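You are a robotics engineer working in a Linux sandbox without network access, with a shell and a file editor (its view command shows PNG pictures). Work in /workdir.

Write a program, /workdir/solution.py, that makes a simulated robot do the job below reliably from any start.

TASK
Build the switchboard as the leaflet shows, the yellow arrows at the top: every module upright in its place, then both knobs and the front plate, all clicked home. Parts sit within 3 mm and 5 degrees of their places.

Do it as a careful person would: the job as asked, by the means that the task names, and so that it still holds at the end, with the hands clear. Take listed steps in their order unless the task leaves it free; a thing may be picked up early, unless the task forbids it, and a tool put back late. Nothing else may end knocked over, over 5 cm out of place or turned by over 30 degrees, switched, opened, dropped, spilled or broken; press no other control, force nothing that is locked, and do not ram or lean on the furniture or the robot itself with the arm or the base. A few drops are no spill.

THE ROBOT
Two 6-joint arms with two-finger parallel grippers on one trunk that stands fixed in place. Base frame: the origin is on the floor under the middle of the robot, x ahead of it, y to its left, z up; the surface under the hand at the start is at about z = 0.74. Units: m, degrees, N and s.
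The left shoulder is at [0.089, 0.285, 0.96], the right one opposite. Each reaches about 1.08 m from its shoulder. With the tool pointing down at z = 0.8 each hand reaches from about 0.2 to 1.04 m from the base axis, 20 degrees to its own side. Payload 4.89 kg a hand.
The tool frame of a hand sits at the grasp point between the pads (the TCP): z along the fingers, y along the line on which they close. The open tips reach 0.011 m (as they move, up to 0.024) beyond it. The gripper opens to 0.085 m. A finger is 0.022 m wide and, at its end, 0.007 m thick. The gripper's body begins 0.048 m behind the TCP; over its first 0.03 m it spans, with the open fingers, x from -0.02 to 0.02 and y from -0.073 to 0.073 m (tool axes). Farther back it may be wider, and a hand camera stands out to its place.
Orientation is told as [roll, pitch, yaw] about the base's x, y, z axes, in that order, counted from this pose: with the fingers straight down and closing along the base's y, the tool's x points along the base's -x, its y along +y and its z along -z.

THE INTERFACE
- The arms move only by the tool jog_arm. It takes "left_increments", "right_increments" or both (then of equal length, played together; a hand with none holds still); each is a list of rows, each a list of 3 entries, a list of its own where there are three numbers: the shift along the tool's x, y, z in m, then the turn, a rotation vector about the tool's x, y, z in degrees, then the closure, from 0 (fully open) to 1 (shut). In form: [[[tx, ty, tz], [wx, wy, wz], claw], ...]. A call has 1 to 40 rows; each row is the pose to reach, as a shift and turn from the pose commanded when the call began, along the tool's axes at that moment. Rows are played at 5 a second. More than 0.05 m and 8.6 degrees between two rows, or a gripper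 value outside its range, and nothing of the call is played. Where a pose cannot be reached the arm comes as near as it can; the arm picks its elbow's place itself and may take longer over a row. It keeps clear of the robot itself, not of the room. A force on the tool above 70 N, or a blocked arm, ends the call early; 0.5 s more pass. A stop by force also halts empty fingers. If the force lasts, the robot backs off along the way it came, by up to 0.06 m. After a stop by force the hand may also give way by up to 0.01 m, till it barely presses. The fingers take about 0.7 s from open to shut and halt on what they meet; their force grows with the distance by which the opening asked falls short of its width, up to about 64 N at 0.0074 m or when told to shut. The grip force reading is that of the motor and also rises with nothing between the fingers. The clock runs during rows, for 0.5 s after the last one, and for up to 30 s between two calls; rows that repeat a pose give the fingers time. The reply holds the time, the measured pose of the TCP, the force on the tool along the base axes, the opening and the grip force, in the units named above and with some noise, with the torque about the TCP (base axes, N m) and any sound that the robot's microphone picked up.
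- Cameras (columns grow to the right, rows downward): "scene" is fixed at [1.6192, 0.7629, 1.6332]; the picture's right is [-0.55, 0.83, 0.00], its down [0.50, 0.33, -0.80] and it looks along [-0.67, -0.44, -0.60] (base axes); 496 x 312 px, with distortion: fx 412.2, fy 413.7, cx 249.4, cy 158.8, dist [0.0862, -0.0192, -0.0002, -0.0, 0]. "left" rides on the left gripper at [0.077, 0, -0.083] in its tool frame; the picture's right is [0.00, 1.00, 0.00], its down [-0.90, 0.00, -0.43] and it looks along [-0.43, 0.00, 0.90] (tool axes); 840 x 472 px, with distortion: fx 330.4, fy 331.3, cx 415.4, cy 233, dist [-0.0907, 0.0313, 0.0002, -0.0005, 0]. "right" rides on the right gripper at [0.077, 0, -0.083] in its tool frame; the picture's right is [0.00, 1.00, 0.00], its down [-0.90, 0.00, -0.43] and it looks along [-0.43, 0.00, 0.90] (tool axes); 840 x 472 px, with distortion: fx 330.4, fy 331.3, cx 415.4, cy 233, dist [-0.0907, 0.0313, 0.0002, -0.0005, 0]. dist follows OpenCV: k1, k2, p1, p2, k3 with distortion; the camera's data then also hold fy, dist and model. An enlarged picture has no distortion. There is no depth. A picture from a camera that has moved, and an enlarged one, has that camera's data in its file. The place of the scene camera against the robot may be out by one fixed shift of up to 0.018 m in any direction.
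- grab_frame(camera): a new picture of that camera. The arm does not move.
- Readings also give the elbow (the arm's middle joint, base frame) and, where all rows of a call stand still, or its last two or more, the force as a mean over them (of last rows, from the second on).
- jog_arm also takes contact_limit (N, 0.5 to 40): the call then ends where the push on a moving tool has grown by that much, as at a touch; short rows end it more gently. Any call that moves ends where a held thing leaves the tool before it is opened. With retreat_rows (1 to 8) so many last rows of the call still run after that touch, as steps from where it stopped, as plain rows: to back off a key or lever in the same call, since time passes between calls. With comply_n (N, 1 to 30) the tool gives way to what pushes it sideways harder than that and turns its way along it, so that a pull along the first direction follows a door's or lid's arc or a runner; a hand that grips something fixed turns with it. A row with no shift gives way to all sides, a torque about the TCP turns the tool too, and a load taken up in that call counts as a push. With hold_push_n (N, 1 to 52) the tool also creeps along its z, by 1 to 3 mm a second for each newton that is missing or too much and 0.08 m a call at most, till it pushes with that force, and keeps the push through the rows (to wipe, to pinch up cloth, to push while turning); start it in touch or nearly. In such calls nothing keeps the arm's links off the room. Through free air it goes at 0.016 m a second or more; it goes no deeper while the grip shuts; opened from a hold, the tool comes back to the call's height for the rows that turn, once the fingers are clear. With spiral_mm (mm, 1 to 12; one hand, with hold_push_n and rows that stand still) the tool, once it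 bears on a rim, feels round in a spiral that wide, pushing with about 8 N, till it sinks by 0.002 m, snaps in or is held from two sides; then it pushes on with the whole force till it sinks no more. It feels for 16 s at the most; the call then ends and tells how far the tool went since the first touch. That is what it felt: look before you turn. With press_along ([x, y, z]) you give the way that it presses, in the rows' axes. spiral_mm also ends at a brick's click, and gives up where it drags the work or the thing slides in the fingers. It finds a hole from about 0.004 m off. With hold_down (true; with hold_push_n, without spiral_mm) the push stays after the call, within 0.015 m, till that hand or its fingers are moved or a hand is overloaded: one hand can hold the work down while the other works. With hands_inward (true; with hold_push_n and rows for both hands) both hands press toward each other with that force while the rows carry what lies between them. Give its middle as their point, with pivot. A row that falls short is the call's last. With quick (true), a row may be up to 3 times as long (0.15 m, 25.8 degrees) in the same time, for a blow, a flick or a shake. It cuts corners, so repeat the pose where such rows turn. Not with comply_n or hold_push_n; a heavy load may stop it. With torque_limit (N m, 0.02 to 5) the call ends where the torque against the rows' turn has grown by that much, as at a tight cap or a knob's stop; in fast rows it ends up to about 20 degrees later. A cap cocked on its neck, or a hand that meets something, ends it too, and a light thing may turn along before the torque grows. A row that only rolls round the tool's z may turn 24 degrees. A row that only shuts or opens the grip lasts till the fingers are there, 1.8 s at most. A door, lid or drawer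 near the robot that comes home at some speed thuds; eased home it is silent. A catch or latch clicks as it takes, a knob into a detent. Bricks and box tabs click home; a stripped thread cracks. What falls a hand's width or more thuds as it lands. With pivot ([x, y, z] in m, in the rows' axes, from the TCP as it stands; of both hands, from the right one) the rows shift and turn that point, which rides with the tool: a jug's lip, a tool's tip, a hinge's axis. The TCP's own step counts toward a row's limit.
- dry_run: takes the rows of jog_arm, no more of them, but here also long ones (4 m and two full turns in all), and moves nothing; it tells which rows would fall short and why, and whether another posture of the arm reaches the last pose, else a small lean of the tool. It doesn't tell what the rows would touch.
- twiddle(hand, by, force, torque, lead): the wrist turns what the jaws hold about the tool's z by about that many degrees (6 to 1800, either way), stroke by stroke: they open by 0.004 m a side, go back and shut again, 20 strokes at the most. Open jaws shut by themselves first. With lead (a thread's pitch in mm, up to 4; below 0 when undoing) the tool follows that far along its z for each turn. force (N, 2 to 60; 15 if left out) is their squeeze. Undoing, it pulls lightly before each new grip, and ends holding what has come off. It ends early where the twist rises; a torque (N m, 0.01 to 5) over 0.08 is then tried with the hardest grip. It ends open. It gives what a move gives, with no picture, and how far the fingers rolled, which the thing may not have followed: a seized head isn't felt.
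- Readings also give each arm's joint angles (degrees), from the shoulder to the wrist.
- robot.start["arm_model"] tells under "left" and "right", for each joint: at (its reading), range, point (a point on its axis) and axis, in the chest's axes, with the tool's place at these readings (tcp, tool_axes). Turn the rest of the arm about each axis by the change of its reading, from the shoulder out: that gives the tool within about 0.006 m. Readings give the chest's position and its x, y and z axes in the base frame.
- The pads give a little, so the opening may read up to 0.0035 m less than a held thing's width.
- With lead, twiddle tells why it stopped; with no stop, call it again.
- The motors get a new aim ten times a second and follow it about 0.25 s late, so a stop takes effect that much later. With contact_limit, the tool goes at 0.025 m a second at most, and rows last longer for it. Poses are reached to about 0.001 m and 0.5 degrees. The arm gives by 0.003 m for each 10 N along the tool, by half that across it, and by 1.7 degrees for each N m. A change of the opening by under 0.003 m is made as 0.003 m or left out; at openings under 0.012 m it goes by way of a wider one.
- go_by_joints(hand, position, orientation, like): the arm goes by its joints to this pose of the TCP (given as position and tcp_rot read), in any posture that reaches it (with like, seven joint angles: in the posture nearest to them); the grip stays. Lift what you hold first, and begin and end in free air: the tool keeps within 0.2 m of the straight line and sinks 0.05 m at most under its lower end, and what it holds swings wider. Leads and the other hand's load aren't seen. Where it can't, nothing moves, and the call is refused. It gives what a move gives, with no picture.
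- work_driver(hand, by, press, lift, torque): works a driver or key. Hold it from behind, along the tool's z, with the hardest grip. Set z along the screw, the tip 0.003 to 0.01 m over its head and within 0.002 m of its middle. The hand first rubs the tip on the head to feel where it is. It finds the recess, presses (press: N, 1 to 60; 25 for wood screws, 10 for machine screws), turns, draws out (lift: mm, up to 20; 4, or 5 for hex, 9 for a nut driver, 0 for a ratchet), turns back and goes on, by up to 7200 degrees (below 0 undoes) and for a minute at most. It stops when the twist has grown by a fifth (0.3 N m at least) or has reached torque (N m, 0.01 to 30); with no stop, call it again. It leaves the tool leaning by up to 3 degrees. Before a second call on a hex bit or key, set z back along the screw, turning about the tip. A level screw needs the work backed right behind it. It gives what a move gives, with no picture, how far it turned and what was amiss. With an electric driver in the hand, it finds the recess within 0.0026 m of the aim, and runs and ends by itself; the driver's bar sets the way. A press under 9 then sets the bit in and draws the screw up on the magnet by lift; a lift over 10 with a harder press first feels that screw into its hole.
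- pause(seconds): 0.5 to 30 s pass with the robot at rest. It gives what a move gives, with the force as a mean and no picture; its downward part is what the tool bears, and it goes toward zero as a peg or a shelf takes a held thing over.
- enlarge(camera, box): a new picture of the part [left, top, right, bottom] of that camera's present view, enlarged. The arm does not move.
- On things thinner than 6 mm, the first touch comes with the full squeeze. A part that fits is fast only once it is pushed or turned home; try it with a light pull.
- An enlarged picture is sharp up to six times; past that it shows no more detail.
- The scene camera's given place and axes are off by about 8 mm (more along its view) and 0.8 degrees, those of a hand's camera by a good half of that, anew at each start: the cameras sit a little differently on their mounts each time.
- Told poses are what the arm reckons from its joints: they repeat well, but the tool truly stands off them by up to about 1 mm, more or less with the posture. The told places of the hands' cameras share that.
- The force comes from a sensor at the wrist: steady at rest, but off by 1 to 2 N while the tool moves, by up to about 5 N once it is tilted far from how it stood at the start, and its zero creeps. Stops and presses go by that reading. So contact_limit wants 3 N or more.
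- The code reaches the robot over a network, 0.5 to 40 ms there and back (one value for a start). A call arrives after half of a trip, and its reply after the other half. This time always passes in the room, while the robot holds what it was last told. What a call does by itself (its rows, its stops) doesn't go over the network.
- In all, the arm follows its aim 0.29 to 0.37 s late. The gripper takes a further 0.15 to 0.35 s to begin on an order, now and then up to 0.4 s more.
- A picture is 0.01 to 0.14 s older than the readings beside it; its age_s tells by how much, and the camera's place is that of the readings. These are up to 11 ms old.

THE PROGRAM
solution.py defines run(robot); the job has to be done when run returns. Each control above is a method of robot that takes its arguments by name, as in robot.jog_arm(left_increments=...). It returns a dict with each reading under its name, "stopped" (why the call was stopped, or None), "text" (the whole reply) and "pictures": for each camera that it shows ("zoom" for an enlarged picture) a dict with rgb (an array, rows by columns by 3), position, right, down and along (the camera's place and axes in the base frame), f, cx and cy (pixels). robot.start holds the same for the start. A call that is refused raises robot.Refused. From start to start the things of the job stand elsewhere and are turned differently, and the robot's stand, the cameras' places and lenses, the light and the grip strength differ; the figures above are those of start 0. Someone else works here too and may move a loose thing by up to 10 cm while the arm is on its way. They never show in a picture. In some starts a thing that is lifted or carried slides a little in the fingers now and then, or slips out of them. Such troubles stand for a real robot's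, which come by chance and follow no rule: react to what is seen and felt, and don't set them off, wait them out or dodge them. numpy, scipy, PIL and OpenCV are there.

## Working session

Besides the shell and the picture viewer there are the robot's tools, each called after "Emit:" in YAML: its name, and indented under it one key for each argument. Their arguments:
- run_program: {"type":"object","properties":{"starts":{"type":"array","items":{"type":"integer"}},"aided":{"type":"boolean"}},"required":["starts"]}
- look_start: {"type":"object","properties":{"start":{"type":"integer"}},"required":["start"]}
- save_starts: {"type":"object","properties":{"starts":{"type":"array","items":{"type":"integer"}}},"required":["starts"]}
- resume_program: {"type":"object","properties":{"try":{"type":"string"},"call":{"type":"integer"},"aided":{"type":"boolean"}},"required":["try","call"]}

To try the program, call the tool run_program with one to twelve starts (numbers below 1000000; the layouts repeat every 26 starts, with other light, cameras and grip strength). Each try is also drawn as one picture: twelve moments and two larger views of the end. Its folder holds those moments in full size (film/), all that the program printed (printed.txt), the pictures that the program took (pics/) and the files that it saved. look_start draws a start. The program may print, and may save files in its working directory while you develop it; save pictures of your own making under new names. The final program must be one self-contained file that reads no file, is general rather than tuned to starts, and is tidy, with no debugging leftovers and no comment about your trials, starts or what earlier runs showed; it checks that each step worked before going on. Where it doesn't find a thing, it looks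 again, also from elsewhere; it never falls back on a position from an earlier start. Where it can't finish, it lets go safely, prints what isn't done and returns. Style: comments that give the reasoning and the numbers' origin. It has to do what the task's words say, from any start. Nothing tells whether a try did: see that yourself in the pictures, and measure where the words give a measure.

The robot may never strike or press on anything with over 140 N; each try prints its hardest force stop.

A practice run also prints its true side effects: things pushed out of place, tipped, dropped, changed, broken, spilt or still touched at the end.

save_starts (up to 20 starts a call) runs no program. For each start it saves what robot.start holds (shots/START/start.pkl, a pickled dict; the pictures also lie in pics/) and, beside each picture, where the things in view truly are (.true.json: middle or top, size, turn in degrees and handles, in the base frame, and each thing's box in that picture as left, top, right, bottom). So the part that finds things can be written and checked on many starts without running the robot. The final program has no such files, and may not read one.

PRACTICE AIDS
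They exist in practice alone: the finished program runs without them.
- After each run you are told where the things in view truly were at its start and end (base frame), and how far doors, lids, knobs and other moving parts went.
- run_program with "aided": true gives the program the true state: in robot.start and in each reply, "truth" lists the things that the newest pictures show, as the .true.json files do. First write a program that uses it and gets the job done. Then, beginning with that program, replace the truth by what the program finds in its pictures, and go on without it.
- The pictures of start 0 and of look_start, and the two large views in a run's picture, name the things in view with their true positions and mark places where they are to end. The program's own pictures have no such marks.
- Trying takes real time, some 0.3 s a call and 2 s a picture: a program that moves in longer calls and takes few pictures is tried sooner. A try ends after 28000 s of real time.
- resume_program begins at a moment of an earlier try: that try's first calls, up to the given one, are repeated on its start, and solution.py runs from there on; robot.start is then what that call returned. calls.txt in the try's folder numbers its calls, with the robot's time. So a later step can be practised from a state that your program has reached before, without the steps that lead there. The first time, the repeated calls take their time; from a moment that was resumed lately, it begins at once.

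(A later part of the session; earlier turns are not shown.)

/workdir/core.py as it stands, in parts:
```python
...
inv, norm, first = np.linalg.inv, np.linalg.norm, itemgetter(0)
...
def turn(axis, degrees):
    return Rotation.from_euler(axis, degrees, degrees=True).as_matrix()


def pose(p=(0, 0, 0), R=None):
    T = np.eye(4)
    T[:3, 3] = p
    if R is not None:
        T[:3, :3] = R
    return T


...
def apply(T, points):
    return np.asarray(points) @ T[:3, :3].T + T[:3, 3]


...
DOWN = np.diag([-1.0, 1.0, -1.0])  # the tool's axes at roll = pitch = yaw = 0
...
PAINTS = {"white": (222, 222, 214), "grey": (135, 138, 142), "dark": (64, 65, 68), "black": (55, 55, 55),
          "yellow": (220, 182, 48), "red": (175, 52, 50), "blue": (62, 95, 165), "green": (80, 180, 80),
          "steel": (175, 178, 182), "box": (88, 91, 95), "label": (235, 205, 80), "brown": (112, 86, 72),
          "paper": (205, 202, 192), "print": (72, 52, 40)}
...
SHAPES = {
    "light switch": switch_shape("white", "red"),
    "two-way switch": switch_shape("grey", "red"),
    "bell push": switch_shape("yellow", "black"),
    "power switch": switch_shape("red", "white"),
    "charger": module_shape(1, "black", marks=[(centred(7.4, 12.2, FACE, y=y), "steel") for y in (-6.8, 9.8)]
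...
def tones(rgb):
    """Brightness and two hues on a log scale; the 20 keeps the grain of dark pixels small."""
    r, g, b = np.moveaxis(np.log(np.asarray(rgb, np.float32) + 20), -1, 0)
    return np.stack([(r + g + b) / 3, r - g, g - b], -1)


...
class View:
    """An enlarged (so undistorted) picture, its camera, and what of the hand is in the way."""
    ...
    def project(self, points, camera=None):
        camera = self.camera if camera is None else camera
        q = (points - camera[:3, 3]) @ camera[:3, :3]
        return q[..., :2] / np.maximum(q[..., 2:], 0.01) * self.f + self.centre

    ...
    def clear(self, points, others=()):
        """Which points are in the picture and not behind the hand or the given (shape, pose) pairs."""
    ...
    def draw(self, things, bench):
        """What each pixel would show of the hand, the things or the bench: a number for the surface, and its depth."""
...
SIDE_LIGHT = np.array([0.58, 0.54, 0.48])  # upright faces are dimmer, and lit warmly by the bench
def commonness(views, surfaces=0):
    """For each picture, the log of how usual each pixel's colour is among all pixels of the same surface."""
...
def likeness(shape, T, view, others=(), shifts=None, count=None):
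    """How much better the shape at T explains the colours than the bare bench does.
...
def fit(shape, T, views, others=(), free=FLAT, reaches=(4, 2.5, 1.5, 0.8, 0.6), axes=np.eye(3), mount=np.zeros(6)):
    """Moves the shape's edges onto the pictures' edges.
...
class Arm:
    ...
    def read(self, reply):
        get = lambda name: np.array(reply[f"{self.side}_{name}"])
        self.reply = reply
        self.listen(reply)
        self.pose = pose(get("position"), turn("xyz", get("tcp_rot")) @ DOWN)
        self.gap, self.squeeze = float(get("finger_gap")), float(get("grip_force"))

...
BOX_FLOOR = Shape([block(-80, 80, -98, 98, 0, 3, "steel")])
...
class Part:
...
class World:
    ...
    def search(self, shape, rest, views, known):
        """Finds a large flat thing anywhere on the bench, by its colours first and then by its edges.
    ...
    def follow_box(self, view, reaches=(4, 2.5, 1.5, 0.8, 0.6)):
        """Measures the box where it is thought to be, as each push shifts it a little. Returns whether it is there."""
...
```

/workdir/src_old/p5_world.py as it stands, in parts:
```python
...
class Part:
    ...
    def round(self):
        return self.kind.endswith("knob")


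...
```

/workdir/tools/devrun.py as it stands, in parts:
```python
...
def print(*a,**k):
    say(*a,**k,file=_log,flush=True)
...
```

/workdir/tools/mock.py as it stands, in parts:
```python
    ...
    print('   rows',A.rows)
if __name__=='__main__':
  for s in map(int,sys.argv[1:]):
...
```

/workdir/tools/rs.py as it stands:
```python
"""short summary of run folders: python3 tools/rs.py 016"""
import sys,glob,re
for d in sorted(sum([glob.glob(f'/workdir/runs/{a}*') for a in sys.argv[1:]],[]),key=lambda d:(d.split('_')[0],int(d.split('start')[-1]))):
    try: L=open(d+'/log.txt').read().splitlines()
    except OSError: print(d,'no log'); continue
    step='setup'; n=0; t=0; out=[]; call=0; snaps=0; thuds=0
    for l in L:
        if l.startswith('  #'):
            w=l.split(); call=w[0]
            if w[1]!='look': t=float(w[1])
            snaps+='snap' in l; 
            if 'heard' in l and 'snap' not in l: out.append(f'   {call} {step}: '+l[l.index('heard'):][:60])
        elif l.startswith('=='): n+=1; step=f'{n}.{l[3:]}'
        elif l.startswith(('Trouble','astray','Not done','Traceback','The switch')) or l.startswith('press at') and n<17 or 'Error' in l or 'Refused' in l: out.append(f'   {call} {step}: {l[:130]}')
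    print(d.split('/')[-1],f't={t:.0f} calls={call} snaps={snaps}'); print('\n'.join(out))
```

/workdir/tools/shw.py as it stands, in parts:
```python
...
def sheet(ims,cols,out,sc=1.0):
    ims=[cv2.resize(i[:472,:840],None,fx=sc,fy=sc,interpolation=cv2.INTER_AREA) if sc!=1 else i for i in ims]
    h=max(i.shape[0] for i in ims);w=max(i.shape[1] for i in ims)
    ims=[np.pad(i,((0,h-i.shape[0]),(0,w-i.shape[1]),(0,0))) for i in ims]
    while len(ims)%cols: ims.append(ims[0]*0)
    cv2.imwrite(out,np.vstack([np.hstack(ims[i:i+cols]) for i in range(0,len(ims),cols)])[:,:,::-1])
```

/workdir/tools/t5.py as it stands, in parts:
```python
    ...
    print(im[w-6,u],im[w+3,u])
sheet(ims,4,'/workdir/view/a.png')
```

```bash
cd /workdir && python3 tools/rs.py 016 | cut -c1-150
```

```text
016_start1 t=1032 calls=#568 snaps=10
   #54 2.light switch: Trouble: the fingers didn't close on the light switch
   #264 11.five-pin insert: Trouble: stopped in row 11 (left hand): the held thing left the tool; the commanded pose is now the measured one
   #276 11.five-pin insert: astray five-pin insert [0.9034 0.0278 0.7643] [-0.067   0.3679 -0.9275] -0.15 0.0
   #296 11.five-pin insert: astray five-pin insert [0.9138 0.0363 0.7688] [ 0.5829  0.3694 -0.7237] 0.67 0.4
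   #300 11.five-pin insert: astray five-pin insert [1.1577 0.0233 0.7335] [0.7221 0.5449 0.4262] -1.08 1.0
   #322 11.five-pin insert: Trouble: the five-pin insert doesn't go in
   #340 11.five-pin insert: astray five-pin insert [0.9025 0.105  0.766 ] [ 0.0413  0.6916 -0.7211] 1.03 0.0
   #360 11.five-pin insert: astray five-pin insert [0.8977 0.0247 0.7712] [-0.0667  0.229  -0.9711] 0.73 0.55
   #362 11.five-pin insert: Trouble: the five-pin insert isn't where it was
   #374 11.five-pin insert: astray five-pin insert [0.8754 0.0296 0.7612] [-0.6695  0.1758 -0.7217] 0.28 0.0
   #394 11.five-pin insert: astray five-pin insert [0.897  0.0296 0.7662] [-0.4068  0.4387 -0.8013] 0.51 0.43
   #398 11.five-pin insert: astray five-pin insert [1.1866 0.2244 0.7329] [ 0.0178 -0.9979 -0.0618] -0.46 0.79
   #419 11.five-pin insert: Trouble: the five-pin insert doesn't go in
   #437 11.five-pin insert: astray five-pin insert [0.8909 0.0264 0.7661] [ 0.0472  0.3638 -0.9303] 1.28 0.69
   #439 11.five-pin insert: Trouble: no way to take the five-pin insert
   #447 11.five-pin insert: Trouble: the five-pin insert isn't where it was
   #459 11.five-pin insert: astray five-pin insert [0.8314 0.0821 0.7683] [-0.0295  0.2885 -0.957 ] 0.13 0.57
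   #479 11.five-pin insert: astray five-pin insert [0.8453 0.023  0.7639] [-0.6811  0.0239 -0.7318] 0.47 0.0
   #483 11.five-pin insert: astray five-pin insert [1.172  0.0259 0.7325] [0.3244 0.9387 0.1169] -0.12 1.0
   #504 11.five-pin insert: Trouble: the five-pin insert doesn't go in
   #522 11.five-pin insert: astray five-pin insert [0.9005 0.0328 0.7665] [ 0.8585  0.1291 -0.4963] 1.19 0.0
   #542 11.five-pin insert: astray five-pin insert [0.8455 0.0268 0.7666] [-0.0174  0.7373 -0.6753] 1.13 0.0
   #546 11.five-pin insert: astray five-pin insert [1.1802 0.027  0.7362] [0.2317 0.9623 0.1423] 0.0 0.0
   #567 11.five-pin insert: Trouble: the five-pin insert doesn't go in
   #567 11.five-pin insert: Not done: five-pin insert, power switch, charger, five-pin insert, white knob, black knob, front plate
016_start2 t=473 calls=#276 snaps=8
   #39 1.two-way switch: Trouble: the fingers didn't close on the two-way switch
   #191 9.light switch: Trouble: the light switch isn't where it was
   #199 9.light switch: Trouble: the light switch isn't where it was
   #207 9.light switch: Trouble: the light switch isn't where it was
   #229 9.light switch: Trouble: the light switch isn't where it was
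   #237 9.light switch: Trouble: the light switch isn't where it was
   #245 9.light switch: Trouble: the light switch isn't where it was
   #267 9.light switch: Trouble: the light switch isn't where it was
   #275 9.light switch: Trouble: the light switch isn't where it was
   #275 9.light switch: Not done: light switch, dimmer, five-pin insert, power switch, charger, five-pin insert, white knob, black knob, front plate
016_start3 t=716 calls=#414 snaps=14
   #40 1.two-way switch: Trouble: the box isn't where it was
   #329 15.white knob: Trouble: no way to take the white knob
   #337 15.white knob: Trouble: no way to take the white knob
   #345 15.white knob: Trouble: the white knob isn't where it was
   #367 15.white knob: Trouble: no way to take the white knob
   #375 15.white knob: Trouble: no way to take the white knob
   #383 15.white knob: Trouble: no way to take the white knob
   #405 15.white knob: Trouble: no way to take the white knob
   #413 15.white knob: Trouble: no way to take the white knob
   #413 15.white knob: Not done: white knob, black knob, front plate
016_start4 t=495 calls=#279 snaps=8
   #184 8.light switch: press at 1.2013700107564238
   #186 8.light switch: Trouble: stopped in row 3 (left hand): the held thing left the tool; the commanded pose is now the measured one
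   #194 9.light switch: Trouble: the light switch isn't where it was
   #202 9.light switch: Trouble: the light switch isn't where it was
   #210 9.light switch: Trouble: the light switch isn't where it was
   #232 9.light switch: Trouble: the light switch isn't where it was
   #240 9.light switch: Trouble: the light switch isn't where it was
   #248 9.light switch: Trouble: the light switch isn't where it was
   #270 9.light switch: Trouble: the light switch isn't where it was
   #278 9.light switch: Trouble: the light switch isn't where it was
   #278 9.light switch: Not done: light switch, dimmer, five-pin insert, power switch, charger, five-pin insert, white knob, black knob, front plate
016_start5 t=649 calls=#389 snaps=17
   #319 16.black knob: Trouble: no way to take the black knob
   #388 17.front plate: The switchboard is built.
016_start6 t=741 calls=#405 snaps=6
   #160 7.fan regulator: Trouble: stopped in row 8 (left hand): the held thing left the tool; the commanded pose is now the measured one
   #172 7.fan regulator: astray fan regulator [0.7874 0.0239 0.7595] [-0.6654  0.3635 -0.652 ] -0.27 0.0
   #192 7.fan regulator: astray fan regulator [0.8346 0.0303 0.7597] [-0.801  -0.0894 -0.5919] 0.14 0.0
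   #198 7.fan regulator: astray fan regulator [1.193  0.2003 0.7252] [0.2349 0.9522 0.1951] 0.0 0.0
   #198 7.fan regulator: Trouble: no fan regulator is to be seen
   #210 7.fan regulator: astray fan regulator [0.8817 0.1698 0.7284] [-0.7095 -0.6788 -0.1895] -3.06 0.33
   #230 7.fan regulator: astray fan regulator [0.849  0.0288 0.7608] [ 0.9213  0.0176 -0.3885] 0.38 0.92
   #232 7.fan regulator: Trouble: the fan regulator isn't where it was
   #244 7.fan regulator: astray fan regulator [0.8358 0.0352 0.7594] [-0.1753 -0.7274 -0.6635] 0.38 0.74
   #260 7.fan regulator: Trouble: the fan regulator isn't where it was
   #272 7.fan regulator: astray fan regulator [0.7845 0.1411 0.7406] [-0.6644  0.6405 -0.385 ] 0.61 0.26
   #292 7.fan regulator: astray fan regulator [0.8739 0.036  0.7635] [ 0.4357  0.5499 -0.7126] 0.24 0.0
   #298 7.fan regulator: astray fan regulator [1.1711 0.1212 0.739 ] [0.1684 0.0915 0.9815] -0.01 0.0
   #298 7.fan regulator: Trouble: no fan regulator is to be seen
   #310 7.fan regulator: astray fan regulator [1.0291 0.1419 0.7331] [ 0.5127 -0.3276  0.7936] -4.38 0.25
   #330 7.fan regulator: astray fan regulator [0.8264 0.0266 0.7599] [ 0.0077  0.2755 -0.9613] 0.0 0.91
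   #336 7.fan regulator: astray fan regulator [1.192  0.204  0.7269] [-0.579  -0.7742  0.2556] 0.0 0.0
   #336 7.fan regulator: Trouble: no fan regulator is to be seen
   #348 7.fan regulator: astray fan regulator [0.8766 0.1264 0.7362] [-0.923   0.2264  0.3111] -4.8 0.34
   #368 7.fan regulator: astray fan regulator [0.8382 0.0223 0.7636] [ 0.726   0.6871 -0.0285] 0.56 0.65
   #370 7.fan regulator: Trouble: the fan regulator isn't where it was
   #382 7.fan regulator: astray fan regulator [0.8098 0.0267 0.7642] [ 0.2096  0.719  -0.6627] 0.49 0.0
   #402 7.fan regulator: astray fan regulator [0.8411 0.0305 0.7597] [-0.014   0.3387 -0.9408] 0.85 0.61
   #404 7.fan regulator: Trouble: the fan regulator isn't where it was
   #404 7.fan regulator: Not done: fan regulator, light switch, light switch, dimmer, five-pin insert, power switch, charger, five-pin insert, white k
016_start7 t=631 calls=#360 snaps=17
   #359 17.front plate: The switchboard is built.
016_start8 t=860 calls=#460 snaps=13
   #39 1.two-way switch: Trouble: the fingers didn't close on the two-way switch
   #137 5.bell push: Trouble: the box isn't where it was
   #327 14.five-pin insert: heard: thud stopped in row 6 (left hand): the held thing lef
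   #327 14.five-pin insert: Trouble: stopped in row 6 (left hand): the held thing left the tool; the commanded pose is now the measured one
   #339 14.five-pin insert: astray five-pin insert [ 0.7339 -0.0769  0.8456] [-0.669  -0.2051  0.7144] 0.47 0.58
   #339 14.five-pin insert: Trouble: no way to take the five-pin insert
   #345 14.five-pin insert: Trouble: no way to take the five-pin insert
   #357 14.five-pin insert: astray five-pin insert [0.8693 0.1155 0.7699] [-0.3009  0.9286  0.2171] 0.38 0.57
   #373 14.five-pin insert: Trouble: no way to take the five-pin insert
   #381 14.five-pin insert: Trouble: no way to take the five-pin insert
   #389 14.five-pin insert: Trouble: no way to take the five-pin insert
   #401 14.five-pin insert: astray five-pin insert [0.8863 0.118  0.7669] [-0.4923  0.8447  0.2099] 0.12 0.76
   #421 14.five-pin insert: astray five-pin insert [0.8766 0.1247 0.7669] [ 0.95   -0.1012 -0.2955] 0.83 0.89
   #423 14.five-pin insert: Trouble: the five-pin insert isn't where it was
   #435 14.five-pin insert: astray five-pin insert [0.8425 0.1192 0.7708] [-0.8276 -0.1451 -0.5422] -0.02 0.53
   #455 14.five-pin insert: astray five-pin insert [0.8956 0.1295 0.7655] [ 0.8503  0.1383 -0.5078] 0.34 0.0
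   #459 14.five-pin insert: astray five-pin insert [1.1842 0.0808 0.7311] [-0.145   0.9893 -0.0184] 0.06 0.0
   #459 14.five-pin insert: Trouble: no five-pin insert is to be seen
   #459 14.five-pin insert: Not done: five-pin insert, white knob, black knob, front plate
016_start9 t=980 calls=#549 snaps=16
   #267 12.power switch: press at 1.320388089051043
   #269 12.power switch: Trouble: stopped in row 3 (left hand): the held thing left the tool; the commanded pose is now the measured one
   #352 17.front plate: Trouble: the front plate isn't where it was
   #364 17.front plate: astray front plate [0.9027 0.2492 0.7381] [ 0.0146 -0.1416  0.9898] -1.17 0.11
   #380 17.front plate: Trouble: the front plate isn't where it was
   #392 17.front plate: astray front plate [1.109  0.1602 0.7084] [-0.1284  0.2959  0.9465] 0.59 0.32
   #408 17.front plate: Trouble: the front plate isn't where it was
   #420 17.front plate: astray front plate [1.128  0.1645 0.7351] [0.0237 0.0273 0.9993] 0.68 0.56
   #436 17.front plate: Trouble: the front plate isn't where it was
   #448 17.front plate: astray front plate [1.0999 0.1676 0.7258] [0.0168 0.2273 0.9737] 0.74 0.28
   #464 17.front plate: Trouble: the front plate isn't where it was
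   #476 17.front plate: astray front plate [1.1059 0.199  0.7295] [-0.0703 -0.0637  0.9955] 0.01 0.3
   #492 17.front plate: Trouble: the front plate isn't where it was
   #504 17.front plate: astray front plate [0.8627 0.2439 0.7607] [-0.1136  0.3219  0.9399] -0.61 0.0
   #520 17.front plate: Trouble: the front plate isn't where it was
   #532 17.front plate: astray front plate [0.9145 0.2507 0.7397] [-0.0358  0.2547  0.9664] -0.99 0.14
   #548 17.front plate: Trouble: the front plate isn't where it was
   #548 17.front plate: Not done: front plate
016_start10 t=690 calls=#410 snaps=17
   #326 16.black knob: Trouble: the fingers didn't close on the black knob
   #409 17.front plate: The switchboard is built.
016_start11 t=912 calls=#478 snaps=9
   #211 10.dimmer: Trouble: stopped in row 29 (left hand): the held thing left the tool; the commanded pose is now the measured one
   #223 10.dimmer: astray dimmer [0.8119 0.3696 0.7599] [ 0.6744  0.674  -0.3015] 0.08 0.47
   #243 10.dimmer: astray dimmer [0.9229 0.2995 0.7571] [-0.6369  0.5307  0.5592] 0.07 0.45
   #249 10.dimmer: astray dimmer [0.9028 0.3931 0.764 ] [-0.3959  0.4322 -0.8103] -0.17 0.0
   #249 10.dimmer: Trouble: no dimmer is to be seen
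   #261 10.dimmer: astray dimmer [0.8521 0.4088 0.7544] [-0.6453  0.476  -0.5975] 0.13 0.56
   #281 10.dimmer: astray dimmer [0.812  0.3693 0.7594] [-0.7102 -0.0134 -0.7039] 0.15 0.5
   #287 10.dimmer: astray dimmer [0.8992 0.3938 0.7624] [-0.1909  0.8962 -0.4005] 0.0 0.0
   #287 10.dimmer: Trouble: no dimmer is to be seen
   #299 10.dimmer: astray dimmer [0.769  0.3302 0.7661] [ 0.6869  0.4352 -0.5821] -0.1 0.43
   #319 10.dimmer: astray dimmer [0.9183 0.3208 0.7562] [ 0.4983  0.706  -0.5033] 0.02 0.54
   #325 10.dimmer: astray dimmer [0.8762 0.4247 0.7658] [ 0.1299  0.4983 -0.8572] 0.11 0.67
   #325 10.dimmer: Trouble: no dimmer is to be seen
   #337 10.dimmer: astray dimmer [0.8608 0.4136 0.7654] [ 0.4611  0.3657 -0.8085] 0.2 0.53
   #357 10.dimmer: astray dimmer [0.8935 0.3281 0.7473] [0.7021 0.1673 0.6922] 0.08 0.34
   #363 10.dimmer: astray dimmer [0.8904 0.404  0.7646] [-0.8602 -0.4763  0.1819] 0.13 0.0
   #363 10.dimmer: Trouble: no dimmer is to be seen
   #375 10.dimmer: astray dimmer [0.8636 0.4054 0.7646] [ 0.7122 -0.4394 -0.5474] 0.19 0.51
   #395 10.dimmer: astray dimmer [0.922  0.3147 0.7495] [ 0.5416  0.6601 -0.5205] 0.2 0.0
   #401 10.dimmer: astray dimmer [0.898  0.4117 0.7645] [ 0.8615 -0.5077 -0.0032] -0.61 0.0
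   #401 10.dimmer: Trouble: no dimmer is to be seen
   #413 10.dimmer: astray dimmer [0.8757 0.4255 0.7627] [-0.2688 -0.3553 -0.8953] 0.43 0.53
   #433 10.dimmer: astray dimmer [0.919  0.3015 0.7458] [0.278  0.6037 0.7472] -0.09 0.24
   #439 10.dimmer: astray dimmer [0.9019 0.3912 0.7735] [ 0.1164 -0.2284  0.9666] -0.64 0.0
   #439 10.dimmer: Trouble: no dimmer is to be seen
   #451 10.dimmer: astray dimmer [0.7654 0.3336 0.7605] [-0.7837  0.3724 -0.4972] 0.14 0.45
   #471 10.dimmer: astray dimmer [0.9013 0.3302 0.7599] [-0.2132  0.7582  0.6162] -0.29 0.31
   #477 10.dimmer: astray dimmer [0.9058 0.3937 0.7557] [-0.7353  0.1114 -0.6685] 0.0 0.0
   #477 10.dimmer: Trouble: no dimmer is to be seen
   #477 10.dimmer: Not done: dimmer, five-pin insert, power switch, charger, five-pin insert, white knob, black knob, front plate
016_start12 t=1118 calls=#597 snaps=16
   #400 17.front plate: Trouble: the front plate isn't where it was
   #412 17.front plate: astray front plate [1.0798 0.1403 0.7279] [ 0.0699 -0.1526  0.9858] -0.33 0.12
   #428 17.front plate: Trouble: the front plate isn't where it was
   #440 17.front plate: astray front plate [0.9175 0.2077 0.7114] [-0.3558 -0.0599  0.9327] -1.73 0.08
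   #456 17.front plate: Trouble: the front plate isn't where it was
   #468 17.front plate: astray front plate [1.0933 0.1468 0.7214] [-0.0515  0.1727  0.9836] -0.31 0.11
   #484 17.front plate: Trouble: the front plate isn't where it was
   #496 17.front plate: astray front plate [0.9672 0.1892 0.725 ] [0.0232 0.1869 0.9821] -1.53 0.06
   #512 17.front plate: Trouble: the front plate isn't where it was
   #524 17.front plate: astray front plate [1.1199 0.1196 0.735 ] [-0.0319 -0.0044  0.9995] 0.79 0.4
   #540 17.front plate: Trouble: the front plate isn't where it was
   #552 17.front plate: astray front plate [1.0948 0.1265 0.7299] [-0.1168 -0.0156  0.993 ] -0.32 0.21
   #568 17.front plate: Trouble: the front plate isn't where it was
   #580 17.front plate: astray front plate [0.9534 0.2145 0.7264] [ 0.053  -0.1301  0.9901] -1.68 0.08
   #596 17.front plate: Trouble: the front plate isn't where it was
   #596 17.front plate: Not done: front plate
```

```bash
cd /workdir && ls runs/016_start1/pics | sed -n 55,75p; ls runs/016_start1/*.pkl; cat runs/016_start1/pics/$(ls runs/016_start1/pics | grep json | sed -n 30p); grep -n -A22 '^  #260 ' runs/016_start1/log.txt | cut -c1-220
```

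```text
140_zoom.json
140_zoom.png
147_zoom.json
147_zoom.png
154_zoom.json
154_zoom.png
164_zoom.json
164_zoom.png
171_zoom.json
171_zoom.png
178_zoom.json
178_zoom.png
185_zoom.json
185_zoom.png
195_zoom.json
195_zoom.png
201_zoom.json
201_zoom.png
208_zoom.json
208_zoom.png
214_zoom.json
runs/016_start1/s10_257.pkl
runs/016_start1/s1_47.pkl
runs/016_start1/s2_76.pkl
runs/016_start1/s3_92.pkl
runs/016_start1/s4_107.pkl
runs/016_start1/s5_134.pkl
runs/016_start1/s6_161.pkl
runs/016_start1/s7_188.pkl
runs/016_start1/s8_215.pkl
runs/016_start1/s9_242.pkl
{"position": [0.9137, 0.0193, 0.9472], "right": [0.1753, -0.9845, -0.0023], "down": [-0.8895, -0.1593, 0.4283], "along": [-0.4221, -0.073, -0.9036], "f": 464.1, "cx": 419.8, "cy": 275.9, "age_s": 0.03}352:  #260 493.9 3 [-0.0016  0.0007  0.0499]  [0.5674, 0.1267, 0.8211] [-0.1, 0.2, -26.3] F [0.4, -0.3, 0.9] [0.02, 0.05, 0.01] 0.0568 0.1
353-  #261 496.2 8 [-0.0007  0.      0.035 ] {'contact_limit': 5} [0.5676, 0.1265, 0.7867] [-0.1, 0.2, -26.3] F [0.2, 0.6, 0.6] [-0.11, 0.03, 0.02] 0.0568 0.2
354-  #262 497.8 1 [-0.0003  0.      0.0006]  [0.5681, 0.1255, 0.7856] [0.3, -0.2, -26.3] F [0.8, 0.2, 0.8] [-0.04, 0.11, 0.01] 0.0447 31.7
355-took five-pin insert [0.5679 0.1264 0.756 ] 0.0447 31.7 0
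356-  #263 498.9 2 [-0.0003  0.0004 -0.075 ]  [0.5682, 0.1267, 0.8607] [0.3, -0.1, -26.3] F [0.4, 0.3, -0.1] [-0.06, 0.05, 0.0] 0.0447 31.3
357-  #264 501.8 11 [-0.2842  0.1662 -0.0015]  [0.8971, 0.1505, 0.8633] [0.1, -0.2, 10.0] F [0.4, -0.2, 0.2] [0.01, 0.05, 0.0] 0.0389 0.0 stopped in row 11 (left hand): the held thing left the tool; the commanded pose is
358-Trouble: stopped in row 11 (left hand): the held thing left the tool; the commanded pose is now the measured one
359-  #265 502.7 1 [ 0. -0. -0.]  [0.897, 0.1504, 0.8635] [0.1, -0.2, 10.0] F [0.5, -0.2, 0.3] [0.0, 0.07, 0.02] 0.0389 0.0
360-  #266 503.8 2 [-0.0001  0.     -0.0165]  [0.897, 0.1505, 0.88] [0.1, -0.2, 10.0] F [0.5, 0.1, 0.5] [-0.03, 0.09, 0.0] 0.0389 0.1
361-  #267 505.8 6 [ 0.0528  0.0095 -0.114 ]  [0.843, 0.1504, 0.9938] [0.1, -15.1, -0.1] F [1.1, 0.7, -1.1] [-0.11, 0.12, -0.05] 0.0389 0.0
362-  #268 look
363-  #269 508.7 11 [-0.0228 -0.0554  0.0337]  [0.8737, 0.0948, 0.9665] [0.1, 0.1, 60.1] F [0.8, 0.3, 0.0] [-0.06, 0.12, 0.01] 0.0389 0.1
364-  #270 look
365-box [0.96 0.98] [ 0.1426 -0.1125] 0.04
366-  #271 511.2 6 [-0.0707  0.0138 -0.0138]  [0.8978, 0.1631, 0.9806] [0.1, 0.1, 90.0] F [0.3, 0.0, 0.1] [-0.01, 0.03, 0.01] 0.0389 0.1
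367-  #272 look
368-  #273 515.0 15 [0.0127 0.0457 0.0047]  [0.8517, 0.1505, 0.9756] [0.0, -15.1, -0.1] F [1.1, 0.5, -0.3] [-0.08, 0.15, -0.04] 0.0389 0.0
369-  #274 look
370-  #275 518.5 14 [-0.0438  0.0449  0.0114]  [0.8961, 0.1948, 0.976] [0.1, -14.7, -90.1] F [-0.8, -0.3, -0.1] [0.0, -0.1, 0.03] 0.0389 0.0
371-  #276 look
372-astray five-pin insert [0.9034 0.0278 0.7643] [-0.067   0.3679 -0.9275] -0.15 0.0
373-recover True Counter({'five-pin insert': 1})
374-  #277 527.5 15 [ 0.1419 -0.3961 -0.1868]  [0.5005, 0.38, 1.1199] [-0.5, 10.1, -0.1] F [-0.3, -1.3, 0.6] [0.15, -0.07, -0.01] 0.0389 0.0
```

```bash
cd /workdir && cat > tools/pics.py <<'EOF'
"""python3 tools/pics.py run_folder cols scale n n n ...  -> view/a.png"""
import sys,cv2; from shw import sheet
d,cols,sc=sys.argv[1],int(sys.argv[2]),float(sys.argv[3])
ims=[]
for a in sys.argv[4:]:
    dd,n=(a.split(':') if ':' in a else (d,a))
    im=cv2.imread(f'/workdir/runs/{dd}/pics/{int(n):03d}_zoom.png')[...,::-1].copy()
    cv2.putText(im,a,(8,28),0,0.9,(255,0,255),2); ims.append(im)
sheet(ims,cols,'/workdir/view/a.png',sc)
EOF
python3 tools/pics.py 016_start1 3 0.66 272 274 276 016_start6:168 016_start6:170 016_start6:172 016_start11:219 016_start11:221 016_start11:223
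```

```text
[ WARN:0@0.017] global loadsave.cpp:275 findDecoder imread_('/workdir/runs/016_start1/pics/272_zoom.png'): can't open/read file: check file path/integrity
Traceback (most recent call last):
  File "/workdir/tools/pics.py", line 7, in <module>
    im=cv2.imread(f'/workdir/runs/{dd}/pics/{int(n):03d}_zoom.png')[...,::-1].copy()
       ~~~~~~~~~~~~~~~~~~~~~~~~~~~~~~~~~~~~~~~~~~~~~~~~~~~~~~~~~~~~^^^^^^^^^^
TypeError: 'NoneType' object is not subscriptable
```

View /workdir/view/a.png

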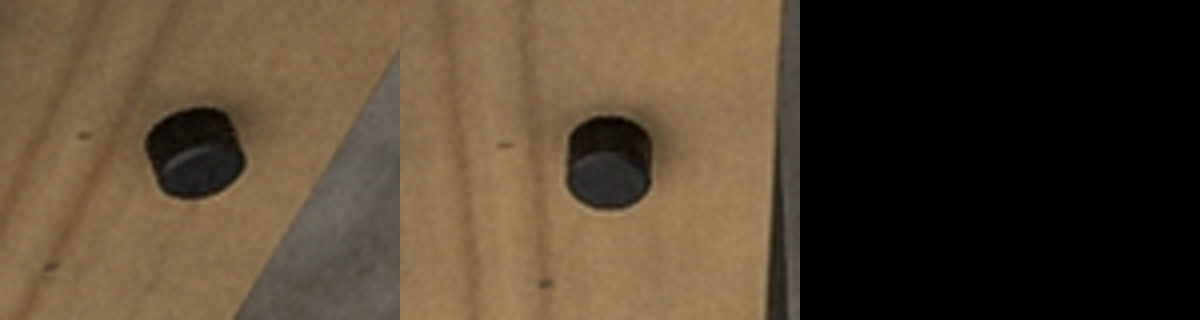

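```bash
cd /workdir && for s in 1 2 6 11 9; do ls runs/016_start$s/pics | grep png | sed 's/_zoom.png//' | tr '\n' ' '; echo; done; df -h /workdir | tail -1; du -sh runs
```

```text
000_left.png 000_right.png 000_scene.png 006 008 011 013 015 018 020 023 025 028 030 033 043 050 062 073 075 078 087 098 105 116 123 134 140 147 154 164 171 178 185 195 201 208 214 224 230 237 243 253 260 266 273 283 289 299 308 310 312 314 317 319 321 323 325 327 329 331 334 336 338 340 342 344 351 356 361 369 376 378 380 382 384 386 388 390 393 395 397 399 401 403 405 407 411 414 416 418 420 422 424 426 428 430 432 434 437 439 441 443 445 447 453 459 464 471 477 479 481 483 486 488 492 494 496 500 502 504 506 508 510 513 515 517 519 521 523 525 527 529 531 533 536 542 547 552 559 565 567 569 572 574 576 578 580 582 584 586 588 590 592 594 597 599 601 607 612 617 
000_left.png 000_right.png 000_scene.png 006 008 011 013 015 018 020 023 025 027 030 032 042 053 055 058 065 076 084 095 102 112 119 130 136 143 150 160 167 174 180 191 197 207 214 224 228 230 232 237 239 241 245 247 250 252 254 256 258 260 262 265 269 271 273 277 279 282 286 288 290 292 294 296 299 301 303 305 309 311 314 
000_left.png 000_right.png 000_scene.png 006 008 011 013 015 018 020 023 025 028 030 033 043 050 063 070 081 088 099 106 112 122 129 136 143 153 160 167 174 185 194 196 199 201 203 206 208 210 212 214 216 218 221 223 225 227 229 232 236 238 240 243 245 247 249 252 254 256 258 260 262 265 267 269 273 275 277 279 282 284 286 288 290 292 294 297 299 303 305 307 309 311 314 316 318 320 322 324 326 328 330 333 335 337 339 343 345 348 350 352 354 356 358 360 362 364 367 369 371 373 375 377 379 384 386 388 390 392 394 396 398 400 403 405 407 409 411 413 415 419 421 424 426 428 430 432 434 436 438 440 442 445 447 449 451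 
000_left.png 000_right.png 000_scene.png 006 009 011 013 016 018 021 024 026 028 031 033 041 048 060 067 079 086 098 105 116 123 130 137 147 154 165 172 182 188 198 205 212 218 225 231 241 251 253 255 257 259 262 264 266 268 270 272 274 277 279 281 283 285 288 292 294 296 298 300 303 305 307 309 311 313 315 317 319 322 324 326 328 333 335 337 339 341 343 345 347 349 352 354 356 358 360 362 365 367 369 373 375 377 379 381 384 386 388 390 392 394 396 398 400 402 405 407 409 413 415 417 419 421 423 426 428 430 432 434 436 438 440 442 445 447 449 453 455 457 459 461 463 465 467 470 472 474 476 478 480 482 484 486 488 493 495 497 499 501 503 505 507 509 511 513 515 518 520 522 524 526 528 
000_left.png 000_right.png 000_scene.png 006 009 011 013 016 018 021 024 026 029 031 034 042 049 061 068 079 087 097 104 115 122 129 136 143 149 160 166 178 184 194 201 208 214 224 230 237 244 254 261 272 278 288 294 304 313 315 317 324 330 337 346 353 362 368 379 381 387 397 401 403 405 407 409 411 413 416 418 420 422 424 426 430 432 434 436 439 441 443 445 447 449 451 453 455 460 462 464 466 468 470 472 474 476 478 480 482 485 489 491 493 495 497 499 501 503 505 507 509 511 514 518 520 522 524 526 528 530 532 534 536 538 540 543 547 549 551 553 555 557 559 561 563 565 567 569 572 576 578 580 582 584 586 588 590 592 594 596 598 600 
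/dev/vda        252G  3.0G   79G   4% /
1.2G	runs
```

```bash
cd /workdir && cat > tools/pics.py <<'EOF'
"""python3 tools/pics.py run_folder cols scale n n n ...  -> view/a.png   (n = call numbers of log.txt)"""
import sys,cv2,glob,json,re,pickle; from vis import *
import functools
@functools.lru_cache(None)
def index(run):
    d=f'/workdir/runs/{run}'; files=sorted(glob.glob(d+'/pics/*_zoom.png'),key=lambda f:int(f.split('/')[-1].split('_')[0])); out={}; k=0; last=None
    for l in open(d+'/log.txt'):
        if not l.startswith('  #'): continue
        w=l.split(); n=int(w[0][1:])
        if w[1]=='look':
            if k<len(files): out[n]=(files[k],last)
            k+=1
        else:
            m=re.search(r'\[([^\]]*)\] \[([^\]]*)\] F \[[^\]]*\] \[[^\]]*\] (\S+)',l)
            last=(pose(eval(m[1]),turn('xyz',eval(m[2]))@DOWN),float(m[3]))
    return out
def state(run,call):
    fs=[(int(f.split('_')[-1][:-4]),f) for f in glob.glob(f'/workdir/runs/{run}/[sr]*_*.pkl')]
    S=pickle.load(open(max([f for f in fs if f[0]<=call] or [min(fs)])[1],'rb'))
    w=World(); P=lambda ps:[Part(*p[:2]) for p in ps]
    w.bench,w.box,w.stand,w.leaflet=S['bench'],S['box'],S['stand'],S['leaflet']
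    w.top=np.unpackbits(S['top'])[:w.top.size].reshape(w.top.shape)>0
    w.loose,w.fitted=P(S['loose']),P(S['fitted'])
    return w,S
def getview(run,n,S):
    f,(T,gap)=index(run)[n]; p=json.load(open(f[:-3]+'json')); p['rgb']=cv2.imread(f)[...,::-1].copy()
    return View(p,S['mount'],S['wood'],T,gap)
if __name__=='__main__':
  d,cols,sc=sys.argv[1],int(sys.argv[2]),float(sys.argv[3])
  ims=[]
  for a in sys.argv[4:]:
    dd,n=(a.split(':') if ':' in a else (d,a)); d=dd
    im=cv2.imread(index(dd)[int(n)][0])[...,::-1].copy()
    cv2.putText(im,dd[4:]+':'+n,(8,28),0,0.9,(255,0,255),2); ims.append(im)
  sheet(ims,cols,'/workdir/view/a.png',sc)
EOF
python3 tools/pics.py 016_start1 3 0.66 272 274 276 016_start6:168 170 172 016_start11:219 221 223
```

```text
(no output)
```

View /workdir/view/a.png

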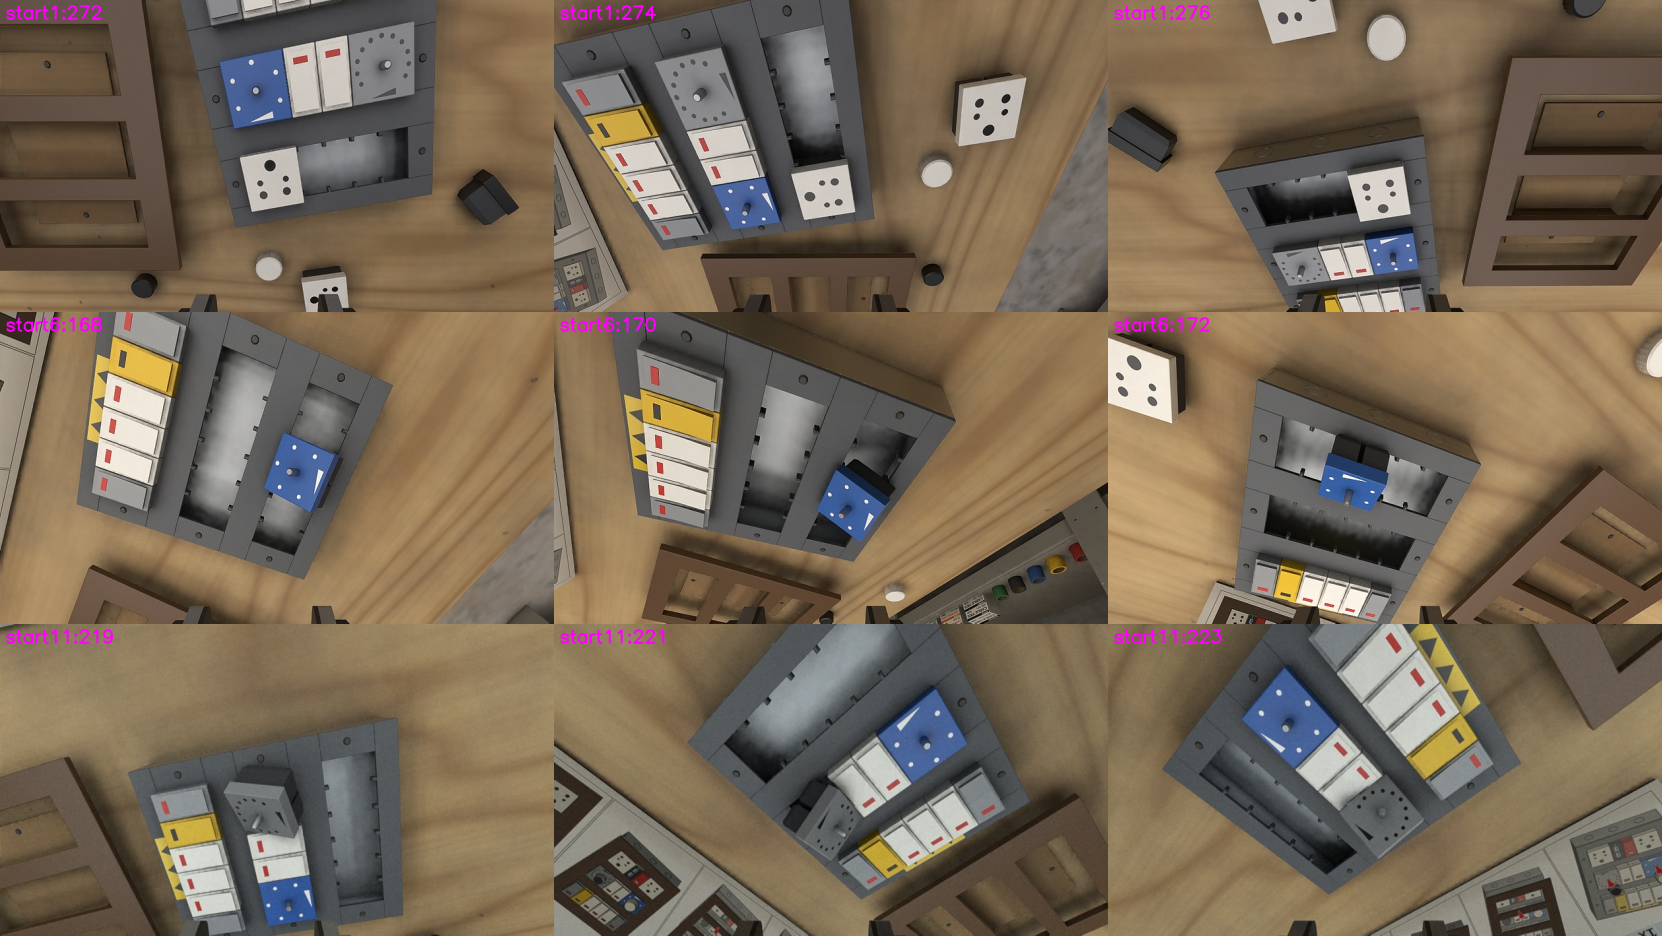

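```bash
cd /workdir && cat > tools/a1.py <<'EOF'
from pics import *
import time
np.set_printoptions(precision=3,suppress=True,linewidth=200)
CASES={'a':('016_start1',(272,274,276),'five-pin insert',[0.897,0.149,0.782]),'b':('016_start6',(168,170,172),'fan regulator',[0.807,0.144,0.799]),'c':('016_start11',(219,221,223),'dimmer',[0.885,0.304,0.806])}
def case(k):
    run,ns,kind,true=CASES[k]; W,S=state(run,ns[0]); V=[getview(run,n,S) for n in ns]
    took=[l for l in open(f'/workdir/runs/{run}/log.txt').read().split(f'  #{ns[0]} ')[0].splitlines() if l.startswith('took')][-1]
    c=np.array(took[took.index('[')+1:took.index(']')].split(),float)
    W.loose.remove(min(W.loose,key=lambda p:norm(p.middle-c)))
    W.follow_box(V[0])
    return W,V,kind,np.array(true)
if __name__=='__main__':
    ims=[]
    for k in 'abc':
        W,V,kind,true=case(k)
        things=W.things()
        surfaces, depths = zip(*[view.draw(things + [(BOX_FLOOR, W.box)], W.bench) for view in V])
        G=commonness(V,surfaces)
        ims+=[cv2.applyColorMap(np.uint8(surfaces[0]*8),cv2.COLORMAP_TURBO),np.dstack([np.uint8(np.clip((depths[0]-0.15)*1000,0,255))]*3),np.dstack([np.uint8(np.clip((G[0]+4.5)*55,0,255))]*3)]
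    sheet(ims,3,'/workdir/view/a.png',0.6)
EOF
cd tools && python3 a1.py
```

```text
box [0.97 0.96] [-0.156  0.12 ] -0.04
box [0.89 0.98] [ 0.825 -0.606] 0.26
box [0.86 0.95] [0.387 0.572] 0.13
```

View /workdir/view/a.png

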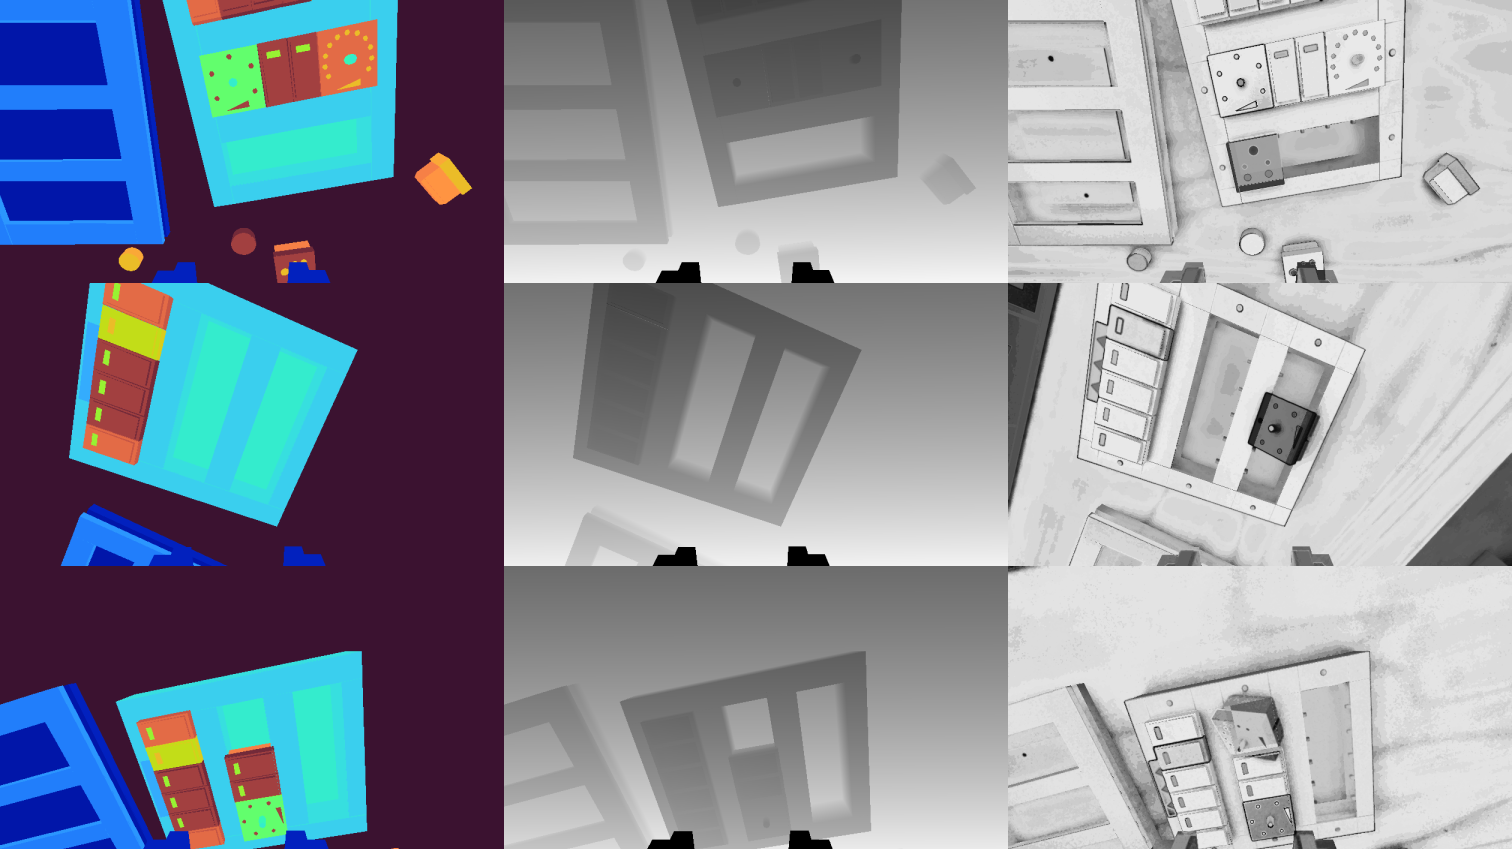

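```bash
cd /workdir && cat > tools/a2.py <<'EOF'
from a1 import *
ims=[]
for k,(yaw,tx,ty) in zip('abc',[(-170,0,0),(-170,-25,0),(-41,-25,0)]):
    W,V,kind,true=case(k); things=W.things(); sh=SHAPES[kind]
    surfaces, depths = zip(*[view.draw(things + [(BOX_FLOOR, W.box)], W.bench) for view in V])
    best=None
    for tx in (-40,-20,0,20,40):
      for ty in (-20,0,20):
        T=pose(true,turn('z',yaw)@turn('xy',[tx,ty]))@pose(-sh.middle)
        T,share=fit(sh,T,V,things,np.repeat([0.01,0.3],3),(6,4,3,2,1.2,0.8))
        if best is None or share>best[0]: best=share,T
    share,T=best; print(k,share,apply(T,sh.middle),T[:3,2]); np.save(f'/workdir/data/stray_{k}.npy',T)
    for view,g in zip(V,commonness(V,surfaces)):
        u=view.project(true).astype(int)
        ims.append(cv2.resize(draw(view,[(sh,T)],others=things)[max(0,u[1]-80):u[1]+80,max(0,u[0]-100):u[0]+100],None,fx=2,fy=2))
        view.ground=g
        print('  ',likeness(sh,T,view,things))
        P=apply(T,sh.skin); N=sh.normals@T[:3,:3].T; ok=view.clear(P,things+[(sh,T)])&(((view.eye-P)*N).sum(1)>0.05)
        uv=view.project(P).round().astype(int)
        for pn,pc in PAINTS.items():
            m=ok&(sh.paints==pc).all(1)
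            for nm,mm in (('top',N[:,2]>0.7),('side',N[:,2]<=0.7)):
                q=m&mm
                if q.sum()>8: print('      ',pn,nm,q.sum(),np.median(view.tones[uv[q,1],uv[q,0]],0),tones(np.array(pc)*(1 if nm=='top' else SIDE_LIGHT)),np.median(g[uv[q,1],uv[q,0]]).round(1))
sheet(ims,3,'/workdir/view/a.png')
EOF
cd tools && python3 a2.py
```

```text
box [0.97 0.96] [-0.156  0.12 ] -0.04
a 0.982174688057041 [0.896 0.15  0.783] [0.013 0.008 1.   ]
   (np.float64(1267.1549400501333), np.float64(2126.6222501970306))
       white top 366 [5.572 0.007 0.083] [5.478 0.    0.034] -1.6
       black top 140 [4.542 0.005 0.051] [4.317 0.    0.   ] -2.3
   (np.float64(916.6394671215086), np.float64(2270.1226988822655))
       white top 366 [5.551 0.026 0.106] [5.478 0.    0.034] -1.7
       white side 100 [4.816 0.032 0.11 ] [4.918 0.062 0.131] -2.0
       dark side 126 [3.704 0.012 0.026] [4.006 0.036 0.046] -3.2
       black top 140 [4.755 0.02  0.076] [4.317 0.    0.   ] -2.2
   (np.float64(162.0089181341548), np.float64(2022.658720515571))
       white top 366 [5.575 0.016 0.101] [5.478 0.    0.034] -1.6
       white side 100 [4.555 0.028 0.114] [4.918 0.062 0.131] -2.6
       black top 140 [4.78  0.012 0.072] [4.317 0.    0.   ] -2.2
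box [0.89 0.98] [ 0.825 -0.606] 0.26
b 0.9242424242424242 [0.806 0.144 0.798] [ 0.086 -0.52   0.85 ]
   (np.float64(3083.9037615028637), np.float64(2135.6138630676933))
       white top 71 [ 5.542 -0.026  0.019] [5.478 0.    0.034] -4.0
       dark side 80 [4.114 0.04  0.07 ] [4.006 0.036 0.046] -3.5
       blue top 363 [ 4.861 -0.301 -0.353] [ 4.791 -0.338 -0.475] -2.4
       blue side 100 [ 4.51  -0.157 -0.282] [ 4.296 -0.242 -0.33 ] -4.1
       steel side 15 [ 4.429 -0.249 -0.316] [4.744 0.045 0.078] -4.0
   (np.float64(3889.5409464931513), np.float64(2170.5583166022716))
       white top 71 [ 5.525 -0.04  -0.013] [5.478 0.    0.034] -4.3
       dark side 126 [3.698 0.013 0.026] [4.006 0.036 0.046] -3.7
       blue top 358 [ 4.83  -0.351 -0.395] [ 4.791 -0.338 -0.475] -3.0
       blue side 100 [ 4.075 -0.364 -0.365] [ 4.296 -0.242 -0.33 ] -4.1
       steel side 15 [ 4.443 -0.244 -0.341] [4.744 0.045 0.078] -4.0
   (np.float64(3383.392769664215), np.float64(1932.9874622298453))
       white top 63 [ 5.324 -0.064 -0.046] [5.478 0.    0.034] -4.1
       dark side 140 [4.004 0.03  0.051] [4.006 0.036 0.046] -3.1
       blue top 347 [ 4.74  -0.425 -0.415] [ 4.791 -0.338 -0.475] -3.2
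       blue side 100 [ 4.353 -0.373 -0.375] [ 4.296 -0.242 -0.33 ] -3.5
       steel side 20 [ 4.558 -0.151 -0.227] [4.744 0.045 0.078] -4.2
box [0.86 0.95] [0.387 0.572] 0.13
c 0.834096109839817 [0.885 0.304 0.806] [0.029 0.693 0.72 ]
   (np.float64(492.32554963825487), np.float64(2266.8565451202167))
       grey top 338 [ 4.862 -0.003  0.076] [ 5.065 -0.019 -0.025] -0.9
       grey side 200 [4.976 0.002 0.072] [4.539 0.039 0.07 ] -1.1
       dark side 280 [ 4.291 -0.001  0.046] [4.006 0.036 0.046] -2.7
       black top 108 [ 4.56  -0.001  0.071] [4.317 0.    0.   ] -1.4
       steel side 15 [ 4.742 -0.012  0.067] [4.744 0.045 0.078] -1.2
   (np.float64(303.84815885558885), np.float64(2056.8254555880253))
       grey top 343 [ 4.889 -0.002  0.072] [ 5.065 -0.019 -0.025] -1.1
       grey side 100 [4.765 0.004 0.072] [4.539 0.039 0.07 ] -1.1
       dark side 140 [ 4.08  -0.007  0.032] [4.006 0.036 0.046] -3.2
       black top 110 [ 4.485 -0.003  0.069] [4.317 0.    0.   ] -1.1
       steel side 20 [ 4.733 -0.016  0.071] [4.744 0.045 0.078] -0.7
   (np.float64(-536.0933591326608), np.float64(2122.391146667259))
       grey top 361 [4.852 0.002 0.059] [ 5.065 -0.019 -0.025] -1.1
       black top 116 [ 4.274 -0.001  0.049] [4.317 0.    0.   ] -1.9
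       steel side 10 [ 4.683 -0.018  0.036] [4.744 0.045 0.078] -1.0
```

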